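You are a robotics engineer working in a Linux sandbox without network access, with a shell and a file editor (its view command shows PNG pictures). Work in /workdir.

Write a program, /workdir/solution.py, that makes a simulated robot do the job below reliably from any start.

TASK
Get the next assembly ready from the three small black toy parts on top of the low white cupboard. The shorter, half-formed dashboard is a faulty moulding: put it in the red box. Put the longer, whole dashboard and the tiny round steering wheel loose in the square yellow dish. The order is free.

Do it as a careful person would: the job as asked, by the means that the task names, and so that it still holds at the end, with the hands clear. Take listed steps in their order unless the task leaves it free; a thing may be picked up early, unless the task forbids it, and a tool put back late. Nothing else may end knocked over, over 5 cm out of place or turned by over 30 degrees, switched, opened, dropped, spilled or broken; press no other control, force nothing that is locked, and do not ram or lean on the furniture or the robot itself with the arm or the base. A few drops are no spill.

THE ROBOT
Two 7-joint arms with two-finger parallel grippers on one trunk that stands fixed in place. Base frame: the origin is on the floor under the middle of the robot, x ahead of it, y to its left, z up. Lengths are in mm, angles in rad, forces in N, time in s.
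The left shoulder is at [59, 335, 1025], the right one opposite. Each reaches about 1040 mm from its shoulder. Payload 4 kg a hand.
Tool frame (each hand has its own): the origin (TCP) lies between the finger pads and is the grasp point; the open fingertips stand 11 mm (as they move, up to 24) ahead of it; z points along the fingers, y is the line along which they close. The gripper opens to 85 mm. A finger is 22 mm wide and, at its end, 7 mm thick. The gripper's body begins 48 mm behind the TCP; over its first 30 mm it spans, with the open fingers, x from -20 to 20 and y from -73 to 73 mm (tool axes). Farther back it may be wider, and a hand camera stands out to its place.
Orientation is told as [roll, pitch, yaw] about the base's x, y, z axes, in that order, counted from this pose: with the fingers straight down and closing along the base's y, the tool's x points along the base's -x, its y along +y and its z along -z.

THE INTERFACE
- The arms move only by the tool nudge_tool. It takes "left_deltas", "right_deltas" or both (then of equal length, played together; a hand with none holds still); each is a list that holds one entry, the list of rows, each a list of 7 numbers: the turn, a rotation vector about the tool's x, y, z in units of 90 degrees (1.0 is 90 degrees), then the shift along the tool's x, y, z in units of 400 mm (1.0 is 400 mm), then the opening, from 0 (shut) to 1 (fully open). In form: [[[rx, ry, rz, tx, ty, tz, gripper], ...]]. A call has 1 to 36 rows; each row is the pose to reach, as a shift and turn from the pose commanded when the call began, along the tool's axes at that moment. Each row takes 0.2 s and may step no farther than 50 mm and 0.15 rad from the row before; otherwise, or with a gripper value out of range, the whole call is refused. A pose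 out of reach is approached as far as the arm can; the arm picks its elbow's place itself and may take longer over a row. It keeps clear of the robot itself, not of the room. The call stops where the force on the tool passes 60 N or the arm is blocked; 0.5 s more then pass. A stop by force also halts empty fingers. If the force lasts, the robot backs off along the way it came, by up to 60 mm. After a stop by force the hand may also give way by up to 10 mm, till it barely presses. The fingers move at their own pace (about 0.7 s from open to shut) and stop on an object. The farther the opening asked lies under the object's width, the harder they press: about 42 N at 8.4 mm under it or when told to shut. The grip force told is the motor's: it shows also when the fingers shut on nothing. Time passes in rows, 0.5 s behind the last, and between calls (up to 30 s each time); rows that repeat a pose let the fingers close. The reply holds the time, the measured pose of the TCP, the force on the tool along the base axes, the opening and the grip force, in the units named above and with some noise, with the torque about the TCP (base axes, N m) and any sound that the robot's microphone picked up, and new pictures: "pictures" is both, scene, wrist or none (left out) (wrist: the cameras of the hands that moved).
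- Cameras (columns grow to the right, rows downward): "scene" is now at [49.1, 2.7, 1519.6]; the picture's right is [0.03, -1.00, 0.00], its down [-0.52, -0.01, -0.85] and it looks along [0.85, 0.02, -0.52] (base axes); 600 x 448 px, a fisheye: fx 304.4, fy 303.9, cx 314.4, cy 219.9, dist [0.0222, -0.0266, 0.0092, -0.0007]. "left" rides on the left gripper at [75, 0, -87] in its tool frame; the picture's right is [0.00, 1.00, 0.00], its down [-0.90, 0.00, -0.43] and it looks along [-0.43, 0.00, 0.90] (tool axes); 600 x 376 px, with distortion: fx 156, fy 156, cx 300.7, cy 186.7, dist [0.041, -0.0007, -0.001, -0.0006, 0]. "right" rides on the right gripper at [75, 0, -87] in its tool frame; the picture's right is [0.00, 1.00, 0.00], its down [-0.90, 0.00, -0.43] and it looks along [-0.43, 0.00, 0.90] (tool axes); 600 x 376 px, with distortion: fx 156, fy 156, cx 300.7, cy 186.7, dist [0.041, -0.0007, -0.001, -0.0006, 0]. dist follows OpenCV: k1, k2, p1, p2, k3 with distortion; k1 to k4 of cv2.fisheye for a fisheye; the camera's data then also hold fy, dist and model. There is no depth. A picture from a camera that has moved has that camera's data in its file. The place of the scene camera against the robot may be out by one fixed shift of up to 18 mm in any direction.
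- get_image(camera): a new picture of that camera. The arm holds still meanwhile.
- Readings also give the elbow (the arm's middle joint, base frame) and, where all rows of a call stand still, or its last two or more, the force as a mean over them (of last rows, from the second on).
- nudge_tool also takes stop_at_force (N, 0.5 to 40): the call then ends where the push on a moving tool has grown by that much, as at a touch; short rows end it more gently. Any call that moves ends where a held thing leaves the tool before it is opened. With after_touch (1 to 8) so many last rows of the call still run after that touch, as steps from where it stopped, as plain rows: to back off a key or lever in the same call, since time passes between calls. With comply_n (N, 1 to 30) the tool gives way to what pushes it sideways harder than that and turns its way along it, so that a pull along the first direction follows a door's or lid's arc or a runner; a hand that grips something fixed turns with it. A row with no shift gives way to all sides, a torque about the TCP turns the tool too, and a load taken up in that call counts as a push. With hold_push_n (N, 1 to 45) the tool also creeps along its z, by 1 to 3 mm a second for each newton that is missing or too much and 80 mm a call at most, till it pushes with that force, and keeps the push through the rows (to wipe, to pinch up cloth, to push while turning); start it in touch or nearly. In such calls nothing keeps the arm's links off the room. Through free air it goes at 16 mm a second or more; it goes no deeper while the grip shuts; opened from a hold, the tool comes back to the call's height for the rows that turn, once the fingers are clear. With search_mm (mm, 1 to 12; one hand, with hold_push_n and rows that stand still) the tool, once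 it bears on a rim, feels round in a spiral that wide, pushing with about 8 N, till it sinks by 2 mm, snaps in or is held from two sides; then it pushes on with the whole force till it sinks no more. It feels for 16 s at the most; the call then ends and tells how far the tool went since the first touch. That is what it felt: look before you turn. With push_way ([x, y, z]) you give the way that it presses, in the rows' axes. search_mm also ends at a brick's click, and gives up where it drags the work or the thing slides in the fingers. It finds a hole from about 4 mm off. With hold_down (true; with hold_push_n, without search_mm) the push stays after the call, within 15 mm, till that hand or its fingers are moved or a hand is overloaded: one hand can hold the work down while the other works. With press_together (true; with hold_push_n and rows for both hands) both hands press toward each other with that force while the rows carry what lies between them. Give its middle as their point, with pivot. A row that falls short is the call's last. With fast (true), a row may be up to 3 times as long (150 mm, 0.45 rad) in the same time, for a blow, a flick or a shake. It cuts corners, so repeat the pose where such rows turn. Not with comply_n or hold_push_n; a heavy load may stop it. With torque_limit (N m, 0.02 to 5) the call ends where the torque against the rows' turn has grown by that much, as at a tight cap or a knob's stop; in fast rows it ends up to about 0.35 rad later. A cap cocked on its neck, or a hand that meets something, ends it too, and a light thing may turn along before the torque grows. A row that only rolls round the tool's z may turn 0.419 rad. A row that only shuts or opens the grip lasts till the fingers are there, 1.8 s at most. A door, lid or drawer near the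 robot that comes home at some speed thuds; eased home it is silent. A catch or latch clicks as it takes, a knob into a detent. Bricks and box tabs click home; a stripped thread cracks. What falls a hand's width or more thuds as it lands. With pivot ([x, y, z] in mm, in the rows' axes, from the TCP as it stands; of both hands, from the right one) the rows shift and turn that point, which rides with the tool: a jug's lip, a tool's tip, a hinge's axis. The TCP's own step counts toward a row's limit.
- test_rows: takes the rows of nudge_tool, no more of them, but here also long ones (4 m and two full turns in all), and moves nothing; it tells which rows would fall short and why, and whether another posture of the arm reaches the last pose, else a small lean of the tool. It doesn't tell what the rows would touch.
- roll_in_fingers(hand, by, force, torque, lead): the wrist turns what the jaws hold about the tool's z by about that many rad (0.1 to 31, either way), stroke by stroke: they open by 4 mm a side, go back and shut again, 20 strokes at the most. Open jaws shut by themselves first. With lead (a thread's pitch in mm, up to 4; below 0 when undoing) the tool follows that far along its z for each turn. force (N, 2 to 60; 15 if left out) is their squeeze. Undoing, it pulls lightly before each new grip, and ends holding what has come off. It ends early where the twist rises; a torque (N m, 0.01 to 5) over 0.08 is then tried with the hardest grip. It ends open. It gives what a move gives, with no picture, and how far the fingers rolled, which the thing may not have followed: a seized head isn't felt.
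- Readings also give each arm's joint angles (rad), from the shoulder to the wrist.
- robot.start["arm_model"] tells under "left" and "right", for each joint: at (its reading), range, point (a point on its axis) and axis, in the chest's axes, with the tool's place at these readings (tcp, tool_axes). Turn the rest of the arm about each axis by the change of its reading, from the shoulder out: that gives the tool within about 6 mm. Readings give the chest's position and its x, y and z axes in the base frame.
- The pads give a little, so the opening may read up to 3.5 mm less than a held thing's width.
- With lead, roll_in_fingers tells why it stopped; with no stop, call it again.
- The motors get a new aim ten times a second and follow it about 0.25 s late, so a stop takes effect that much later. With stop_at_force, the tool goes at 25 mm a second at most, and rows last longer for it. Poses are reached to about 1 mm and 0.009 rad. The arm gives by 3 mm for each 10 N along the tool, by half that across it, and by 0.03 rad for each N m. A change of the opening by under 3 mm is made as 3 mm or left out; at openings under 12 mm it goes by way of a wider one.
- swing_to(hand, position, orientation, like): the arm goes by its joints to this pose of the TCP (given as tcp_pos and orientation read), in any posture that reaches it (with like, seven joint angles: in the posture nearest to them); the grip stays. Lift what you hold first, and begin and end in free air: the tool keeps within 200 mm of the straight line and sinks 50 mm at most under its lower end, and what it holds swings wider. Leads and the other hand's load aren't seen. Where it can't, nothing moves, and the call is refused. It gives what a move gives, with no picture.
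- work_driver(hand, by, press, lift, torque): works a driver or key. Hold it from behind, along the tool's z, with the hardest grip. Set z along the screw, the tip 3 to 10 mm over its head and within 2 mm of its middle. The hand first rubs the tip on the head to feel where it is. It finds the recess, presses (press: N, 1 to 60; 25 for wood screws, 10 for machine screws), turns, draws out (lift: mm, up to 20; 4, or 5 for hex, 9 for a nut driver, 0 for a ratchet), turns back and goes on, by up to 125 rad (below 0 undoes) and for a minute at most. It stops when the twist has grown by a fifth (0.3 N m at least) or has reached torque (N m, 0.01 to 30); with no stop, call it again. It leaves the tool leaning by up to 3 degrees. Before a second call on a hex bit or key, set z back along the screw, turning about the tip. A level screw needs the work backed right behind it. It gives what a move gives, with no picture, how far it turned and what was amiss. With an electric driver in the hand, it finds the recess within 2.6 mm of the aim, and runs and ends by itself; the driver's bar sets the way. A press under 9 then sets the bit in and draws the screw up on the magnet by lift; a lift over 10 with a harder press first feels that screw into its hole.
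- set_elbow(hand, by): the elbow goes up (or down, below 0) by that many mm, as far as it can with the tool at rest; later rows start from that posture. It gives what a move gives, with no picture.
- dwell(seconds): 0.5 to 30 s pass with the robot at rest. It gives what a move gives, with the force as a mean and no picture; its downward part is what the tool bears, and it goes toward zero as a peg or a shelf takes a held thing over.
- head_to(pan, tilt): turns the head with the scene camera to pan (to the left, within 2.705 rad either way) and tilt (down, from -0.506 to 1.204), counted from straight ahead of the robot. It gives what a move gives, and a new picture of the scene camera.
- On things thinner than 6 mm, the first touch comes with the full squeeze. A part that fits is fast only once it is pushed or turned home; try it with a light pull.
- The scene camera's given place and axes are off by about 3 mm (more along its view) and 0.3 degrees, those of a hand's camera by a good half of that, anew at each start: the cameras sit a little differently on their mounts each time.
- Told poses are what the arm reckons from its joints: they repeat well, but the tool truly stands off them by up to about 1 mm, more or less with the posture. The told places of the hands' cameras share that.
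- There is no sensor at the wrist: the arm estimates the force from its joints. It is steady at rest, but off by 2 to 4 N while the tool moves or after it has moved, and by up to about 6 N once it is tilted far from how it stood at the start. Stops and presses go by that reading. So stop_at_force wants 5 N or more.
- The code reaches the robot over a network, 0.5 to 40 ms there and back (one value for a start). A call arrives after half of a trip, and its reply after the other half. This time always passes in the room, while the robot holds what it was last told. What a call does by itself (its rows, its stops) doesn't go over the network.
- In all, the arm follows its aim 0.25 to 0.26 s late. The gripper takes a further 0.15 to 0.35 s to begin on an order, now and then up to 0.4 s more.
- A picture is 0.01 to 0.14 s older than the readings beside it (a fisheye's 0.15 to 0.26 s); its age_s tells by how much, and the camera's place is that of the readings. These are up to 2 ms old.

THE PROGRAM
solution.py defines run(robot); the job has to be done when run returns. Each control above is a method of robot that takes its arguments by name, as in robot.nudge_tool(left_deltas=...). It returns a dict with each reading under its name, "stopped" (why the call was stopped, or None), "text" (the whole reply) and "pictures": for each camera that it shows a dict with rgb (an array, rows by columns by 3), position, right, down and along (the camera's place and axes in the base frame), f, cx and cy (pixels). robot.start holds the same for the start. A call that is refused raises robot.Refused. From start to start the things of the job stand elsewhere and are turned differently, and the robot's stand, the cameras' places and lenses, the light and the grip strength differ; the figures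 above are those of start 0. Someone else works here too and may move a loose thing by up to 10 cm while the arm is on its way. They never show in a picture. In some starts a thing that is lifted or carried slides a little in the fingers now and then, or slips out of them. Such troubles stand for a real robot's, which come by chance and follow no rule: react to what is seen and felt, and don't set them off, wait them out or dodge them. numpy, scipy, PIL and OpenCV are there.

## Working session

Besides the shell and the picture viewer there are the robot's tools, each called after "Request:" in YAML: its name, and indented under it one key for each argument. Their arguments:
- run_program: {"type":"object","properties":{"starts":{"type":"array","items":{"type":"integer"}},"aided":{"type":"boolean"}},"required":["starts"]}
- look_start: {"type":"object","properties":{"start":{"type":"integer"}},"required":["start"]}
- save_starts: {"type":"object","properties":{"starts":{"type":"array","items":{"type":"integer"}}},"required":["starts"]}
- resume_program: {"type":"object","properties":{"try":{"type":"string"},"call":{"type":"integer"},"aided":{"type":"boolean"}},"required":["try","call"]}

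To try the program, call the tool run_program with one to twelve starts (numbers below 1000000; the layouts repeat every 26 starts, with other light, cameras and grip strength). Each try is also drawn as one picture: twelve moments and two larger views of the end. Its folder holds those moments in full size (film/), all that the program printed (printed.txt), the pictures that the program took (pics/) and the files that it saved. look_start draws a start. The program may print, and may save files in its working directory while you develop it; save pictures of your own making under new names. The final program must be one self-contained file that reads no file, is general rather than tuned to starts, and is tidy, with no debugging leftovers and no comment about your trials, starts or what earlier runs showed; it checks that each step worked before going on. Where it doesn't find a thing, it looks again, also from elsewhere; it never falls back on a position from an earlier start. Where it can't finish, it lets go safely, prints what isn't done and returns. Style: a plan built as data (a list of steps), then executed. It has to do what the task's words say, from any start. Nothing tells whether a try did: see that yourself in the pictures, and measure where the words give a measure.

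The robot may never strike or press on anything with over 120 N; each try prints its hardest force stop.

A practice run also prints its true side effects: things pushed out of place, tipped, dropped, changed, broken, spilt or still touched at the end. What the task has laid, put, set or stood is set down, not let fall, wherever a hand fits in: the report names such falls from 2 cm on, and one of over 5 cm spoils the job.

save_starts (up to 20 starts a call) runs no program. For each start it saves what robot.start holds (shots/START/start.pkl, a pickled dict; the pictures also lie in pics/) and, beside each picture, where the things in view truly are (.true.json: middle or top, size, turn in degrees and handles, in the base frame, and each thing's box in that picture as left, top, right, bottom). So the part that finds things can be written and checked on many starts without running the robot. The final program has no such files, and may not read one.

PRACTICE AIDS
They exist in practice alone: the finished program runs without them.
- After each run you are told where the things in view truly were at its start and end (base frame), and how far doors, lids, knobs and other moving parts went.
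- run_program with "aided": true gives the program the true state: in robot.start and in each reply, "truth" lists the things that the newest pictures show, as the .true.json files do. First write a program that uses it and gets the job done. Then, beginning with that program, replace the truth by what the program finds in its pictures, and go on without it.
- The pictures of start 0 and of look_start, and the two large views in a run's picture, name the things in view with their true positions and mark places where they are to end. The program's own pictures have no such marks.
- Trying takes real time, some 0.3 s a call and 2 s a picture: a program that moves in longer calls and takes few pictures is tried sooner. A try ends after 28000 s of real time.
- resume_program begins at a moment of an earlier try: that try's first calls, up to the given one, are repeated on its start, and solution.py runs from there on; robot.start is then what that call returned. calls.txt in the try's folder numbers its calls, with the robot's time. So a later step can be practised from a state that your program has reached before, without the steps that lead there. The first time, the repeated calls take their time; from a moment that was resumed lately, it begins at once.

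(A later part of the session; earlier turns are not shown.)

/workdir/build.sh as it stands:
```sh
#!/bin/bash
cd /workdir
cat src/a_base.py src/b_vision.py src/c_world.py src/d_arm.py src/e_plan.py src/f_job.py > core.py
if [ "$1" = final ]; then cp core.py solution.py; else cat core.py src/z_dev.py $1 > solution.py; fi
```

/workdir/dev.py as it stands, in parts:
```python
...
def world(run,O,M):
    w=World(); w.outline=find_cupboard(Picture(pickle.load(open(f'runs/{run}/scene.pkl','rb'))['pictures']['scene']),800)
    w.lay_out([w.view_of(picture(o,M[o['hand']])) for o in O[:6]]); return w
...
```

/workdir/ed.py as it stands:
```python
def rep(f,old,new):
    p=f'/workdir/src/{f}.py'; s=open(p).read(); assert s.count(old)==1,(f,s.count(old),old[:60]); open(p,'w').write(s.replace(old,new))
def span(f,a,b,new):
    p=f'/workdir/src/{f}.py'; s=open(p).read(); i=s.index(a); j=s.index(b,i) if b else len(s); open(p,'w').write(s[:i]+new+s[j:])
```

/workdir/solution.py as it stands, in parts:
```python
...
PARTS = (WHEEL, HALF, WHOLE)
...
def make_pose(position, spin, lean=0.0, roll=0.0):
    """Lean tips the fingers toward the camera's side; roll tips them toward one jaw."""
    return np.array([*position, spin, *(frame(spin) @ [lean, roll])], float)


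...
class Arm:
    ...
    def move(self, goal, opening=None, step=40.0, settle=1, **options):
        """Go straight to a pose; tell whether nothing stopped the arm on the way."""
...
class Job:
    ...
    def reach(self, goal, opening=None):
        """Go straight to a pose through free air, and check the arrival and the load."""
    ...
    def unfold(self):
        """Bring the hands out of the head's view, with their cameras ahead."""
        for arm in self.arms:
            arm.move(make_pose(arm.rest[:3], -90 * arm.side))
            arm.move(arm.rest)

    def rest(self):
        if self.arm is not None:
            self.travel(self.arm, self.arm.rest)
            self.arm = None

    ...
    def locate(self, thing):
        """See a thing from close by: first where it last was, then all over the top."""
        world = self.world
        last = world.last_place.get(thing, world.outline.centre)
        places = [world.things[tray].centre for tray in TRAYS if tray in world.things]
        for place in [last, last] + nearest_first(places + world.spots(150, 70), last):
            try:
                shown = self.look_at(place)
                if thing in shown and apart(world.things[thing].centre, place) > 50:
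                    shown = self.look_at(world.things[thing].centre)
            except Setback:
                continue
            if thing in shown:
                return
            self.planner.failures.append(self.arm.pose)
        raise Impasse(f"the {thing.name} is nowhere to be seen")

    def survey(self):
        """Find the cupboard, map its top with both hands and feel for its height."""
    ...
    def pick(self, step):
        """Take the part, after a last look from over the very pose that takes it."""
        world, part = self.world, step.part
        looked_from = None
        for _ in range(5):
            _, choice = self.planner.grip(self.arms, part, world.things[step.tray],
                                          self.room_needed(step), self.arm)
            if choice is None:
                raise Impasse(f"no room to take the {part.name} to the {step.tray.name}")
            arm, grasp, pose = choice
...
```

View /workdir/view/a.png

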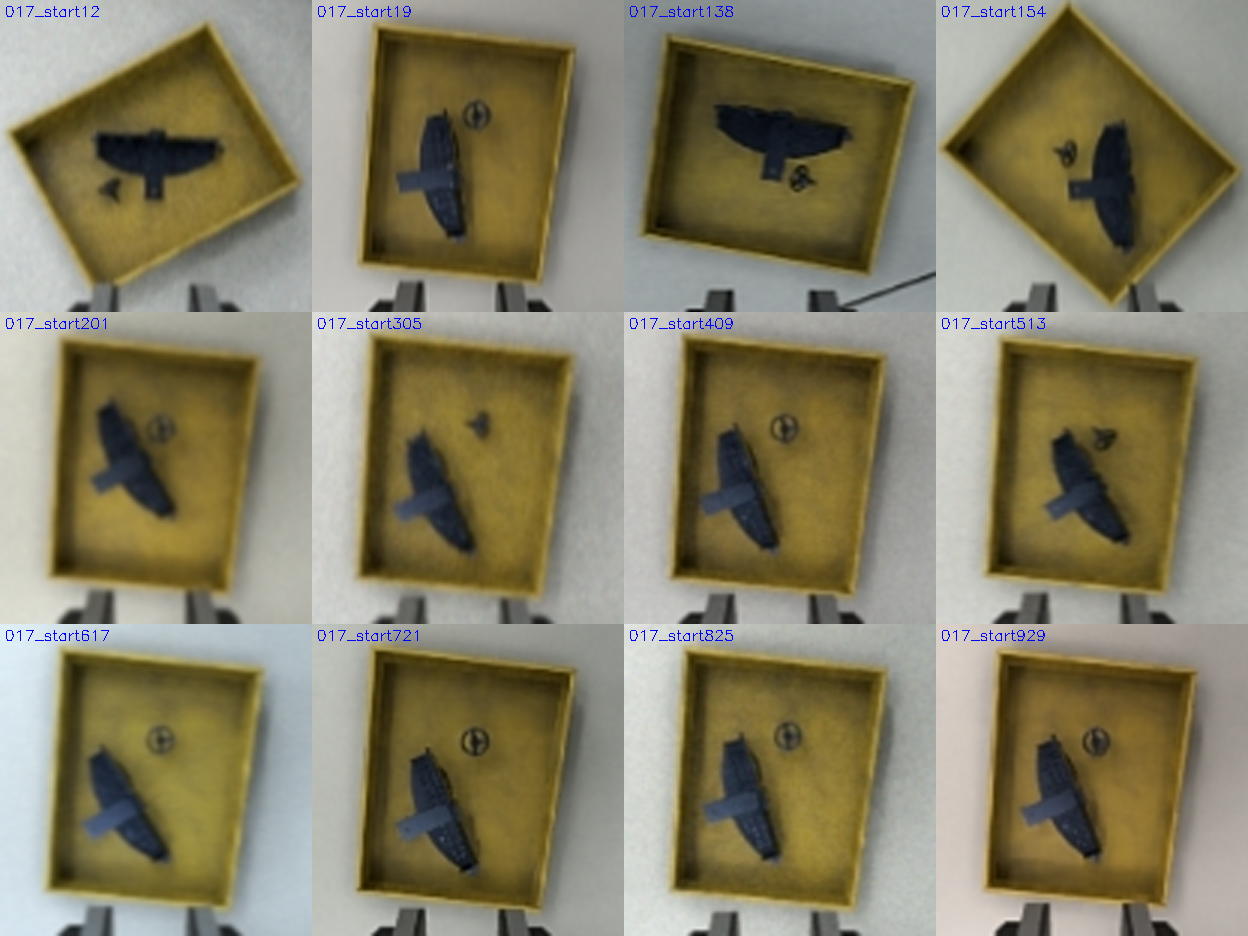

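```bash
cd /workdir && python3 - <<'EOF'
from ed import *
rep('f_job','''        for arm in self.arms:
            arm.move(make_pose(arm.rest[:3], -90 * arm.side))
            arm.move(arm.rest)
''','''        for arm in self.arms:
            arm.move(make_pose(arm.rest[:3], -90 * arm.side))
            self.arm = arm
            self.reach(arm.rest)
        self.arm = None
''')
rep('f_job','''            self.planner.failures.append(self.arm.pose)
        raise Impasse''','''            self.planner.failures.append(self.arm.pose)
            if thing in PARTS:
                world.things.pop(thing, None)
        raise Impasse''')
rep('f_job','''"""Take the part, after a last look from over the very pose that takes it."""''','''"""Take the part, after a last look from just behind the pose that takes it."""''')
EOF
./build.sh final && python3 -c "import solution" && grep -nE 'truth|open\(|pickle|start ?[0-9]|trial' solution.py; md5sum solution.py
```

```text
8ca56be6c16567a715bf37096303ddf1  solution.py
```

Request:
run_program:
  starts: [2600,2601,2602,2603,2604,2605,2606,2607,2608,2609,2610,2611]

```text
start 2600: the program ran to its end; ended at 140 s after 84 calls; force stops 0; side effects: none; picture: runs/018_start2600/film.png
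truly, at the start (base frame, mm): half-moulded toy dashboard middle [732.0, 27.0, 807.0], turned 0.0 degrees; red reject box middle [821.0, -145.0, 817.0], turned -163.0 degrees; bare toy dashboard middle [637.0, -63.0, 806.0], turned -89.0 degrees; yellow weighing dish middle [597.0, 79.0, 810.0], turned 124.0 degrees; parts bin middle [740.0, -300.0, 862.0], turned -93.0 degrees
truly, at the end (base frame, mm): red reject box middle [821.0, -145.0, 817.0], turned -163.0 degrees; bare toy dashboard middle [597.0, 81.0, 808.0], turned -55.0 degrees; yellow weighing dish middle [595.0, 81.0, 810.0], turned 124.0 degrees; lot card middle [560.0, 560.0, 761.0], turned -94.0 degrees
truly, parts that move: right supply cupboard door turns from 0 (shut) to 108 (open) degrees: 0 at the start, 0 to 0 on the way, 0 at the end; left supply cupboard door turns from 0 (shut) to 108 (open) degrees: 0 at the start, 0 to 0 on the way, 0 at the end
Done: every part was seen lying in its place.

start 2601: the program ran to its end; ended at 145 s after 82 calls; force stops 0; side effects: none; picture: runs/018_start2601/film.png
truly, at the start (base frame, mm): half-moulded toy dashboard middle [782.0, 27.0, 807.0], turned 0.0 degrees; red reject box middle [873.0, -97.0, 817.0], turned -46.0 degrees; bare toy dashboard middle [687.0, -63.0, 806.0], turned -89.0 degrees; yellow weighing dish middle [768.0, 214.0, 810.0], turned -146.0 degrees
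truly, at the end (base frame, mm): half-moulded toy dashboard middle [877.0, -102.0, 809.0], turned 19.0 degrees; red reject box middle [873.0, -97.0, 817.0], turned -46.0 degrees; bare toy dashboard middle [779.0, 216.0, 808.0], turned -17.0 degrees; yellow weighing dish middle [768.0, 214.0, 810.0], turned -146.0 degrees; toy steering wheel middle [749.0, 205.0, 807.0], turned -93.0 degrees
truly, parts that move: left supply cupboard door turns from 0 (shut) to 108 (open) degrees: 0 at the start, 0 to 0 on the way, 0 at the end
Done: every part was seen lying in its place.

start 2602: the program ran to its end; ended at 146 s after 84 calls; force stops 0; side effects: none; picture: runs/018_start2602/film.png
truly, at the start (base frame, mm): half-moulded toy dashboard middle [732.0, -23.0, 807.0], turned 0.0 degrees; red reject box middle [878.0, -122.0, 817.0], turned -133.0 degrees; bare toy dashboard middle [637.0, -113.0, 806.0], turned -89.0 degrees; yellow weighing dish middle [687.0, 152.0, 810.0], turned -93.0 degrees
truly, at the end (base frame, mm): half-moulded toy dashboard middle [890.0, -126.0, 809.0], turned 23.0 degrees; red reject box middle [878.0, -122.0, 817.0], turned -133.0 degrees; bare toy dashboard middle [675.0, 157.0, 808.0], turned -121.0 degrees; yellow weighing dish middle [687.0, 152.0, 810.0], turned -93.0 degrees; toy steering wheel middle [698.0, 139.0, 805.0], turned 19.0 degrees; lot card middle [560.0, 510.0, 761.0], turned -94.0 degrees
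truly, parts that move: left supply cupboard door turns from 0 (shut) to 108 (open) degrees: 0 at the start, 0 to 0 on the way, 0 at the end; right supply cupboard door turns from 0 (shut) to 108 (open) degrees: 0 at the start, 0 to 0 on the way, 0 at the end
Done: every part was seen lying in its place.

start 2603: the program ran to its end; ended at 133 s after 77 calls; force stops 0; side effects: none; picture: runs/018_start2603/film.png
truly, at the start (base frame, mm): half-moulded toy dashboard middle [732.0, 27.0, 807.0], turned 0.0 degrees; red reject box middle [855.0, -12.0, 817.0], turned 16.0 degrees; bare toy dashboard middle [637.0, -63.0, 806.0], turned -89.0 degrees; yellow weighing dish middle [613.0, 206.0, 810.0], turned -7.0 degrees
truly, at the end (base frame, mm): half-moulded toy dashboard middle [868.0, -17.0, 809.0], turned 23.0 degrees; red reject box middle [855.0, -12.0, 817.0], turned 16.0 degrees; bare toy dashboard middle [616.0, 214.0, 808.0], turned -7.0 degrees; yellow weighing dish middle [613.0, 206.0, 810.0], turned -7.0 degrees; toy steering wheel middle [598.0, 194.0, 805.0], turned -7.0 degrees; lot card middle [560.0, 560.0, 761.0], turned -94.0 degrees
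truly, parts that move: left supply cupboard door turns from 0 (shut) to 108 (open) degrees: 0 at the start, 0 to 0 on the way, 0 at the end; right supply cupboard door turns from 0 (shut) to 108 (open) degrees: 0 at the start, 0 to 0 on the way, 0 at the end
Done: every part was seen lying in its place.

start 2604: the program ran to its end; ended at 193 s after 112 calls; force stops 0; side effects: none; picture: runs/018_start2604/film.png
truly, at the start (base frame, mm): half-moulded toy dashboard middle [732.0, -23.0, 807.0], turned 0.0 degrees; red reject box middle [903.0, 4.0, 817.0], turned -112.0 degrees; bare toy dashboard middle [637.0, -113.0, 806.0], turned -89.0 degrees; yellow weighing dish middle [601.0, 238.0, 810.0], turned 33.0 degrees; tape dispenser middle [840.0, 170.0, 836.0], turned -80.0 degrees; lot card middle [560.0, 510.0, 761.0], turned -94.0 degrees
truly, at the end (base frame, mm): red reject box middle [903.0, 4.0, 817.0], turned -112.0 degrees; bare toy dashboard middle [592.0, 220.0, 808.0], turned -19.0 degrees; yellow weighing dish middle [601.0, 238.0, 810.0], turned 33.0 degrees; toy steering wheel middle [612.0, 250.0, 805.0], turned 57.0 degrees; lot card middle [560.0, 510.0, 761.0], turned -94.0 degrees
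truly, parts that move: left supply cupboard door turns from 0 (shut) to 108 (open) degrees: 0 at the start, 0 to 0 on the way, 0 at the end; right supply cupboard door turns from 0 (shut) to 108 (open) degrees: 0 at the start, 0 to 0 on the way, 0 at the end
Setback: no clear way for the hand.
Setback: no clear way for the hand.
Setback: no clear way for the hand.
Setback: no clear way for the hand.
Setback: no clear way for the hand.
Done: every part was seen lying in its place.

start 2605: the program ran to its end; ended at 130 s after 80 calls; force stops 0; side effects: none; picture: runs/018_start2605/film.png
truly, at the start (base frame, mm): half-moulded toy dashboard middle [732.0, -72.0, 807.0], turned 0.0 degrees; red reject box middle [863.0, -14.0, 817.0], turned -172.0 degrees; bare toy dashboard middle [637.0, -163.0, 806.0], turned -89.0 degrees; yellow weighing dish middle [622.0, -41.0, 810.0], turned -94.0 degrees; fume fan plug middle [705.0, 412.0, 835.0], turned -180.0 degrees; lot card middle [560.0, 460.0, 761.0], turned -94.0 degrees; tape dispenser middle [840.0, 120.0, 836.0], turned -80.0 degrees
truly, at the end (base frame, mm): half-moulded toy dashboard middle [868.0, -23.0, 809.0], turned 29.0 degrees; red reject box middle [863.0, -14.0, 817.0], turned -172.0 degrees; bare toy dashboard middle [610.0, -36.0, 808.0], turned -120.0 degrees; yellow weighing dish middle [622.0, -41.0, 810.0], turned -94.0 degrees; lot card middle [560.0, 460.0, 761.0], turned -94.0 degrees
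truly, parts that move: left supply cupboard door turns from 0 (shut) to 108 (open) degrees: 0 at the start, 0 to 0 on the way, 0 at the end; right supply cupboard door turns from 0 (shut) to 108 (open) degrees: 0 at the start, 0 to 0 on the way, 0 at the end
Done: every part was seen lying in its place.

start 2606: the program ran to its end; ended at 143 s after 79 calls; force stops 0; side effects: none; picture: runs/018_start2606/film.png
truly, at the start (base frame, mm): half-moulded toy dashboard middle [782.0, -73.0, 807.0], turned 0.0 degrees; red reject box middle [926.0, -53.0, 817.0], turned 8.0 degrees; bare toy dashboard middle [687.0, -163.0, 806.0], turned -89.0 degrees; yellow weighing dish middle [740.0, 194.0, 810.0], turned 18.0 degrees
truly, at the end (base frame, mm): half-moulded toy dashboard middle [931.0, -60.0, 809.0], turned 13.0 degrees; red reject box middle [926.0, -53.0, 817.0], turned 8.0 degrees; bare toy dashboard middle [758.0, 185.0, 808.0], turned -29.0 degrees; yellow weighing dish middle [740.0, 194.0, 810.0], turned 18.0 degrees; toy steering wheel middle [728.0, 187.0, 805.0], turned 34.0 degrees; lot card middle [610.0, 460.0, 761.0], turned -94.0 degrees
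truly, parts that move: left supply cupboard door turns from 0 (shut) to 108 (open) degrees: 0 at the start, 0 to 0 on the way, 0 at the end; right supply cupboard door turns from 0 (shut) to 108 (open) degrees: 0 at the start, 0 to 0 on the way, 0 at the end
Done: every part was seen lying in its place.

start 2607: the program ran to its end; ended at 138 s after 79 calls; force stops 0; side effects: none; picture: runs/018_start2607/film.png
truly, at the start (base frame, mm): half-moulded toy dashboard middle [782.0, -23.0, 807.0], turned 0.0 degrees; red reject box middle [927.0, -6.0, 817.0], turned 135.0 degrees; bare toy dashboard middle [687.0, -113.0, 806.0], turned -89.0 degrees; yellow weighing dish middle [712.0, 233.0, 810.0], turned 45.0 degrees
truly, at the end (base frame, mm): half-moulded toy dashboard middle [948.0, -9.0, 809.0], turned 39.0 degrees; red reject box middle [927.0, -6.0, 817.0], turned 135.0 degrees; bare toy dashboard middle [720.0, 239.0, 808.0], turned -130.0 degrees; yellow weighing dish middle [712.0, 233.0, 810.0], turned 45.0 degrees; toy steering wheel middle [696.0, 221.0, 805.0], turned 29.0 degrees; lot card middle [610.0, 510.0, 761.0], turned -94.0 degrees
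truly, parts that move: left supply cupboard door turns from 0 (shut) to 108 (open) degrees: 0 at the start, 0 to 0 on the way, 0 at the end; right supply cupboard door turns from 0 (shut) to 108 (open) degrees: 0 at the start, 0 to 0 on the way, 0 at the end
Done: every part was seen lying in its place.

start 2608: the program ran to its end; ended at 144 s after 84 calls; force stops 0; side effects: none; picture: runs/018_start2608/film.png
truly, at the start (base frame, mm): half-moulded toy dashboard middle [732.0, 28.0, 807.0], turned 0.0 degrees; red reject box middle [733.0, -96.0, 817.0], turned -150.0 degrees; bare toy dashboard middle [637.0, -63.0, 806.0], turned -89.0 degrees; yellow weighing dish middle [611.0, 112.0, 810.0], turned -121.0 degrees; parts bin middle [740.0, -300.0, 862.0], turned -93.0 degrees
truly, at the end (base frame, mm): red reject box middle [733.0, -96.0, 817.0], turned -150.0 degrees; bare toy dashboard middle [617.0, 109.0, 808.0], turned -2.0 degrees; yellow weighing dish middle [611.0, 112.0, 810.0], turned -121.0 degrees; toy steering wheel middle [597.0, 96.0, 807.0], turned -106.0 degrees; lot card middle [560.0, 560.0, 761.0], turned -94.0 degrees
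truly, parts that move: right supply cupboard door turns from 0 (shut) to 108 (open) degrees: 0 at the start, 0 to 0 on the way, 0 at the end; left supply cupboard door turns from 0 (shut) to 108 (open) degrees: 0 at the start, 0 to 0 on the way, 0 at the end
Done: every part was seen lying in its place.

start 2609: the program ran to its end; ended at 130 s after 79 calls; force stops 0; side effects: none; picture: runs/018_start2609/film.png
truly, at the start (base frame, mm): half-moulded toy dashboard middle [832.0, -73.0, 807.0], turned 0.0 degrees; red reject box middle [947.0, -81.0, 817.0], turned -30.0 degrees; bare toy dashboard middle [737.0, -163.0, 806.0], turned -89.0 degrees; yellow weighing dish middle [808.0, 59.0, 810.0], turned -115.0 degrees
truly, at the end (base frame, mm): half-moulded toy dashboard middle [965.0, -97.0, 809.0], turned -1.0 degrees; red reject box middle [947.0, -81.0, 817.0], turned -30.0 degrees; bare toy dashboard middle [805.0, 50.0, 808.0], turned -81.0 degrees; yellow weighing dish middle [808.0, 59.0, 810.0], turned -115.0 degrees; toy steering wheel middle [798.0, 40.0, 805.0], turned -40.0 degrees; lot card middle [660.0, 460.0, 761.0], turned -94.0 degrees
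truly, parts that move: left supply cupboard door turns from 0 (shut) to 108 (open) degrees: 0 at the start, 0 to 0 on the way, 0 at the end; right supply cupboard door turns from 0 (shut) to 108 (open) degrees: 0 at the start, 0 to 0 on the way, 0 at the end
Done: every part was seen lying in its place.

start 2610: the program ran to its end; ended at 133 s after 79 calls; force stops 0; side effects: none; picture: runs/018_start2610/film.png
truly, at the start (base frame, mm): half-moulded toy dashboard middle [782.0, -22.0, 807.0], turned 0.0 degrees; red reject box middle [817.0, -172.0, 817.0], turned -130.0 degrees; bare toy dashboard middle [687.0, -113.0, 806.0], turned -89.0 degrees; yellow weighing dish middle [746.0, 78.0, 810.0], turned -28.0 degrees; parts bin middle [790.0, -350.0, 862.0], turned -93.0 degrees
truly, at the end (base frame, mm): half-moulded toy dashboard middle [817.0, -183.0, 809.0], turned 6.0 degrees; red reject box middle [817.0, -172.0, 817.0], turned -130.0 degrees; bare toy dashboard middle [740.0, 60.0, 808.0], turned -24.0 degrees; yellow weighing dish middle [746.0, 78.0, 810.0], turned -28.0 degrees; toy steering wheel middle [741.0, 94.0, 805.0], turned -122.0 degrees; lot card middle [610.0, 510.0, 761.0], turned -94.0 degrees
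truly, parts that move: left supply cupboard door turns from 0 (shut) to 108 (open) degrees: 0 at the start, 0 to 0 on the way, 0 at the end; right supply cupboard door turns from 0 (shut) to 108 (open) degrees: 0 at the start, 0 to 0 on the way, 0 at the end
Done: every part was seen lying in its place.

start 2611: the program ran to its end; ended at 133 s after 81 calls; force stops 0; side effects: none; picture: runs/018_start2611/film.png
truly, at the start (base frame, mm): half-moulded toy dashboard middle [782.0, -23.0, 807.0], turned 0.0 degrees; red reject box middle [892.0, -163.0, 817.0], turned 70.0 degrees; bare toy dashboard middle [687.0, -113.0, 806.0], turned -89.0 degrees; yellow weighing dish middle [667.0, 241.0, 810.0], turned -43.0 degrees
truly, at the end (base frame, mm): half-moulded toy dashboard middle [900.0, -174.0, 809.0], turned -8.0 degrees; red reject box middle [892.0, -163.0, 817.0], turned 70.0 degrees; bare toy dashboard middle [674.0, 246.0, 808.0], turned -44.0 degrees; yellow weighing dish middle [667.0, 241.0, 810.0], turned -43.0 degrees; toy steering wheel middle [649.0, 241.0, 805.0], turned 146.0 degrees; lot card middle [610.0, 510.0, 761.0], turned -94.0 degrees
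truly, parts that move: left supply cupboard door turns from 0 (shut) to 108 (open) degrees: 0 at the start, 0 to 0 on the way, 0 at the end; right supply cupboard door turns from 0 (shut) to 108 (open) degrees: 0 at the start, 0 to 0 on the way, 0 at the end
Done: every part was seen lying in its place.
```

```bash
cd /workdir && ls && md5sum solution.py && wc -l solution.py && cat t_end.py && ls runs | tail -20
```

```text
build.sh
core.py
dev.py
ed.py
geo.py
lib_exp.py
mont.py
mont2.py
pics
runs
shots
solution.py
src
start0
stat.pkl
summ.py
t_cal.py
t_elb.py
t_end.py
t_mask.py
t_moves.py
t_plan.py
t_rand.py
t_see.py
t_stat.py
t_tip.py
t_tray.py
t_vis.py
t_why.py
view
zoom.py
8ca56be6c16567a715bf37096303ddf1  solution.py
1468 solution.py
# contact sheet: the last hand picture (dish) of each run, enlarged round the yellow patch
import sys,glob,cv2,numpy as np
tiles=[]
for r in sorted(sum([glob.glob('runs/'+a) for a in sys.argv[1:]],[]),key=lambda s:(s.split('_')[0],int(s.split('start')[1]))):
    fs=sorted(f for f in glob.glob(r+'/pics/*.png') if 'scene' not in f)
    im=cv2.imread(fs[-1]); b,g,rr=[im[...,i].astype(float) for i in range(3)]
    m=((g-b>0.2*rr)&(rr-b>30)&(g>0.65*rr)).astype(np.uint8); m[:,:180]=0; m[:,420:]=0; m[:60]=0
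    n,l,st,c=cv2.connectedComponentsWithStats(m); k=1+np.argmax(st[1:,4]) if n>1 else 0
    cx,cy=st[k,0]+st[k,2]/2,st[k,1]+st[k,3]/2
    t=cv2.resize(cv2.getRectSubPix(im,(104,104),(cx,cy)),(312,312),interpolation=cv2.INTER_CUBIC)
    cv2.putText(t,r[5:],(4,16),0,0.5,(255,0,0),1); tiles.append(t)
while len(tiles)%4: tiles.append(tiles[0]*0)
cv2.imwrite('view/a.png',np.vstack([np.hstack(tiles[i:i+4]) for i in range(0,len(tiles),4)]))
017_start201
017_start305
017_start409
017_start513
017_start617
017_start721
017_start825
017_start929
018_start2600
018_start2601
018_start2602
018_start2603
018_start2604
018_start2605
018_start2606
018_start2607
018_start2608
018_start2609
018_start2610
018_start2611
```

```bash
cd /workdir && cat src/f_job.py
```

```text
# ------------------------------------------------------------------ doing the job

HEAD_LOOKS = [(-0.1, 0.75), (0.15, 0.65), (-0.35, 0.65)]
SURVEY = {"left": [(-330, 220), (-190, 170), (-230, 100)],   # from the middle of the far edge
          "right": [(-330, -50), (-190, -50), (-230, 20)]}
SURVEY_AIMS = [12, 12, 37]   # the last look is between the fingertips, to set them off on white
SURVEY_DISTANCE = 320.0
LOOK_DISTANCE = 205.0
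LOOK_OPENING = 20.0


class Job:
    def __init__(self, robot):
        self.robot = robot
        self.arms = [Arm(robot, "left"), Arm(robot, "right")]
        self.arm = None   # the one that is away from its rest
        self.world = World()
        self.planner = Planner(self.world)

    # -- moving

    def travel(self, arm, goal, opening=None):
        """Take an arm to a pose by a clear way, with the other arm at rest."""
        if self.arm not in (None, arm):
            self.rest()
        self.arm = arm
        if arm.load is None and np.linalg.norm(goal[:3] - arm.pose[:3]) > 80:
            arm.tuck_elbow()
        for corner in self.planner.route(arm, goal):
            self.reach(corner, opening)

    def reach(self, goal, opening=None):
        """Go straight to a pose through free air, and check the arrival and the load."""
        arm = self.arm
        for _ in range(2):
            unhindered = arm.move(goal, opening, step=40.0 if arm.load is None else 25.0, settle=2)
            self.check_load()
            if arm.is_at(goal):
                return
            if not unhindered:
                break
        self.planner.failures.append(goal)
        raise Setback("the hand did not get where it was sent")

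    def check_load(self):
        arm = self.arm
        if arm.load is not None and not arm.holds():
            part, arm.load = arm.load.part, None
            self.world.last_place[part] = to_base(arm.pose, np.array([[0, 0, 20.0]]))[0, :2]
            raise Setback(f"the {part.name} slipped out of the fingers")

    def lower(self, goal):
        """Go down gently; tell how far above the goal something stopped the hand."""
        self.arm.move(goal, step=5.0, stop_at_force=TOUCH_FORCE)
        return self.arm.pose[2] - goal[2]

    def rise(self):
        self.reach(hover_over(self.arm.pose, self.arm.body(), self.world.top))

    def unfold(self):
        """Bring the hands out of the head's view, with their cameras ahead."""
        for arm in self.arms:
            arm.move(make_pose(arm.rest[:3], -90 * arm.side))
            self.arm = arm
            self.reach(arm.rest)
        self.arm = None

    def rest(self):
        if self.arm is not None:
            self.travel(self.arm, self.arm.rest)
            self.arm = None

    # -- looking

    def observe(self):
        arm = self.arm
        view = self.world.view_of(arm.picture(arm.snapshot(), arm.pose))
        return self.world.take_in(view, held=arm.load and arm.load.part)

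    def look_at(self, place):
        arm, pose = self.planner.viewpoint(self.arms, place, LOOK_DISTANCE, self.arm)
        self.travel(arm, pose, LOOK_OPENING)
        return self.observe()

    def locate(self, thing):
        """See a thing from close by: first where it last was, then all over the top."""
        world = self.world
        last = world.last_place.get(thing, world.outline.centre)
        places = [world.things[tray].centre for tray in TRAYS if tray in world.things]
        for place in [last, last] + nearest_first(places + world.spots(150, 70), last):
            try:
                shown = self.look_at(place)
                if thing in shown and apart(world.things[thing].centre, place) > 50:
                    shown = self.look_at(world.things[thing].centre)
            except Setback:
                continue
            if thing in shown:
                return
            self.planner.failures.append(self.arm.pose)
            if thing in PARTS:
                world.things.pop(thing, None)
        raise Impasse(f"the {thing.name} is nowhere to be seen")

    def survey(self):
        """Find the cupboard, map its top with both hands and feel for its height."""
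        self.rest()
        for pan, tilt in HEAD_LOOKS:
            reply = self.robot.head_to(pan=pan, tilt=tilt)
            outline = find_cupboard(Picture(reply["pictures"]["scene"]), CUPBOARD_HEIGHT)
            if outline is not None:
                break
        else:
            raise Setback("the cupboard is nowhere to be seen")
        self.world.outline = outline
        far_edge = np.array([outline.corners()[:, 0].max(), outline.centre[1]])
        views = []
        for arm in self.arms:
            shots = []
            for offset, aim in zip(SURVEY[arm.hand], SURVEY_AIMS):
                place = far_edge + offset
                self.travel(*self.planner.viewpoint([arm], place, SURVEY_DISTANCE, aims=[aim]))
                shots.append((arm.snapshot(), arm.pose))
            pictures = [Picture(data) for data, _ in shots]
            arm.mount_error = find_mount_error(pictures, arm.pose, arm.width)
            views += [self.world.view_of(arm.picture(data, pose)) for data, pose in shots]
        self.world.lay_out(views)
        for view in views:
            self.world.take_in(view)
        self.feel_top()

    def feel_top(self):
        """Touch a bare spot with the fingertips till two touches agree on its height."""
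        world, arm = self.world, self.arm
        fingers = hand_points(round(LOOK_OPENING))
        poses = [make_pose([*place, world.top + 70], arm.heading_to(place), 15)
                 for place in world.free_spots()]
        costs = [arm.strain(pose) + apart(pose, arm.pose) / 200 for pose in poses]
        _, best = cheapest(np.array(costs), lambda index: crowding(
            world.gap(to_base(lifted(poses[index], -50), fingers)) / 2))
        if best is None:
            return
        self.travel(arm, poses[best], LOOK_OPENING)
        heights = []
        for _ in range(4):
            height = to_base(arm.pose, fingers)[:, 2].min()
            if self.lower(lifted(arm.pose, world.top - 12 - height)) > 3:
                heights.append(to_base(arm.pose, fingers)[:, 2].min())
            self.reach(lifted(arm.pose, 8))
            if len(heights) > 1 and abs(heights[-1] - heights[-2]) < 1:
                world.top = np.mean(heights[-2:])
                break
        self.rise()

    # -- handling

    def room_needed(self, step):
        return any(other.tray is step.tray and other is not step and not self.world.is_done(other)
                   for other in PLAN)

    def pick(self, step):
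        """Take the part, after a last look from just behind the pose that takes it."""
        world, part = self.world, step.part
        looked_from = None
        for _ in range(5):
            _, choice = self.planner.grip(self.arms, part, world.things[step.tray],
                                          self.room_needed(step), self.arm)
            if choice is None:
                raise Impasse(f"no room to take the {part.name} to the {step.tray.name}")
            arm, grasp, pose = choice
            hover = hover_over(pose, hand_points(round(grasp.opening)), world.top)
            if looked_from is not None and arm is self.arm and apart(hover, looked_from) < 15:
                break
            looked_from = hover
            peek = hover.copy()
            peek[:2] -= 20 * unit(pose[3]) + CARRY_HEIGHT * np.radians(pose[4:])
            self.travel(arm, peek, grasp.opening)
            if part not in self.observe():
                self.planner.failures.append(pose)
                raise Setback(f"the {part.name} is not where it was")
        else:
            raise Setback(f"the {part.name} keeps moving")
        self.travel(arm, hover, grasp.opening)
        sighting = world.things[part]
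        if self.lower(pose) > 2.5:
            self.planner.failures.append(pose)
            raise Setback(f"the fingers met something over the {part.name}")
        arm.set_jaws(0.0)
        if not HELD_WIDTH < arm.width < grasp.opening - 3:
            self.planner.failures.append(pose)
            raise Setback(f"the fingers missed the {part.name}")
        arm.load = Load.gripped(sighting, world.floor_at(sighting.centre), arm.pose, arm.width)
        del world.things[part]
        self.rise()

    def place(self, step):
        """Carry the load over the tray, see that the tray stays put, and set the load down."""
        world, arm = self.world, self.arm
        steady, back_off = False, 0
        for _ in range(8):
            tray = world.things[step.tray]
            _, pose = self.planner.release(arm, arm.load, tray, self.room_needed(step))
            if pose is None:
                break
            hover = hover_over(pose, arm.body(), world.top)
            if steady:
                self.travel(arm, hover)
                if self.set_down(pose):
                    return
                steady = False
                continue
            hover[:2] -= back_off * unit(pose[3])
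            self.travel(arm, hover)
            if step.tray in self.observe():
                steady = apart(world.things[step.tray].centre, tray.centre) < 7
            else:
                back_off += 30
        raise Setback(f"the {step.part.name} could not be set into the {step.tray.name}")

    def set_down(self, pose):
        """Lower the load and let go, unless it lands on something well above the floor."""
        arm = self.arm
        short = self.lower(pose)
        self.check_load()
        if short > 8:
            self.planner.failures.append(pose)
            self.rise()
            return False
        self.world.last_place[arm.load.part] = to_base(arm.pose, arm.load.points).mean(axis=0)[:2]
        self.let_go()
        self.rise()
        return True

    def let_go(self):
        self.arm.set_jaws(min(self.arm.width + RELEASE_GAP, FULL_OPENING))
        self.arm.load = None

    def put_aside(self):
        """Set the load down on the nearest bare spot that the hand can reach."""
        arm, world = self.arm, self.world
        for place in nearest_first(world.free_spots(), arm.pose):
            spot = Block(place, 0.0, np.full(2, 60.0), 0.0)
            _, pose = self.planner.release(arm, arm.load, spot, aside=False)
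            if pose is not None:
                self.travel(arm, hover_over(pose, arm.body(), world.top))
                if self.set_down(pose):
                    return
        raise Setback(f"no bare spot for the {arm.load.part.name}")

    def free_hand(self):
        """Leave the hand empty and clear of things; at worst, its load is set down where it is."""
        arm = self.arm
        if arm is None:
            return
        for _ in range(3):
            try:
                if arm.load is None and arm.opening == 0:
                    self.let_go()
                self.rise()
                if arm.load is not None:
                    self.put_aside()
                return
            except Setback as setback:
                print(f"Setback: {setback}.")
        if arm.load is not None:
            self.lower(lifted(arm.pose, self.world.top - to_base(arm.pose, arm.body())[:, 2].min()))
            self.let_go()
        arm.move(lifted(arm.pose, CARRY_HEIGHT))

    # -- the plan

    def persist(self, action, *arguments):
        """Try an action till it goes through; tell whether it did."""
        for _ in range(TRIES):
            try:
                action(*arguments)
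                return True
            except Setback as setback:
                print(f"Setback: {setback}.")
                self.free_hand()
                if isinstance(setback, Impasse):
                    break
        return False

    def carry_out(self, step):
        """Bring the part into its tray, unless it lies there, and see that it does."""
        self.locate(step.part)
        if self.world.is_done(step):
            return
        if step.tray not in self.world.things:
            self.locate(step.tray)
        self.pick(step)
        self.place(step)
        self.locate(step.part)
        if not self.world.is_done(step):
            raise Setback(f"the {step.part.name} did not come to lie in the {step.tray.name}")

    def execute(self, plan):
        """Work through the steps, look the trays over and go back to what is amiss."""
        if not (self.persist(self.unfold) and self.persist(self.survey)):
            return plan
        undone = plan
        for _ in range(ROUNDS):
            for step in undone:
                self.persist(self.carry_out, step)
            for tray in TRAYS:
                self.persist(self.locate, tray)
            undone = [step for step in plan if not self.world.is_done(step)]
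            if not undone:
                break
        return undone


def run(robot):
    job = Job(robot)
    undone = job.execute(PLAN)
    job.persist(job.rest)
    for step in undone:
        print(f"Not done: the {step.part.name} was not seen in the {step.tray.name}.")
    if not undone:
        print("Done: every part was seen lying in its place.")
```

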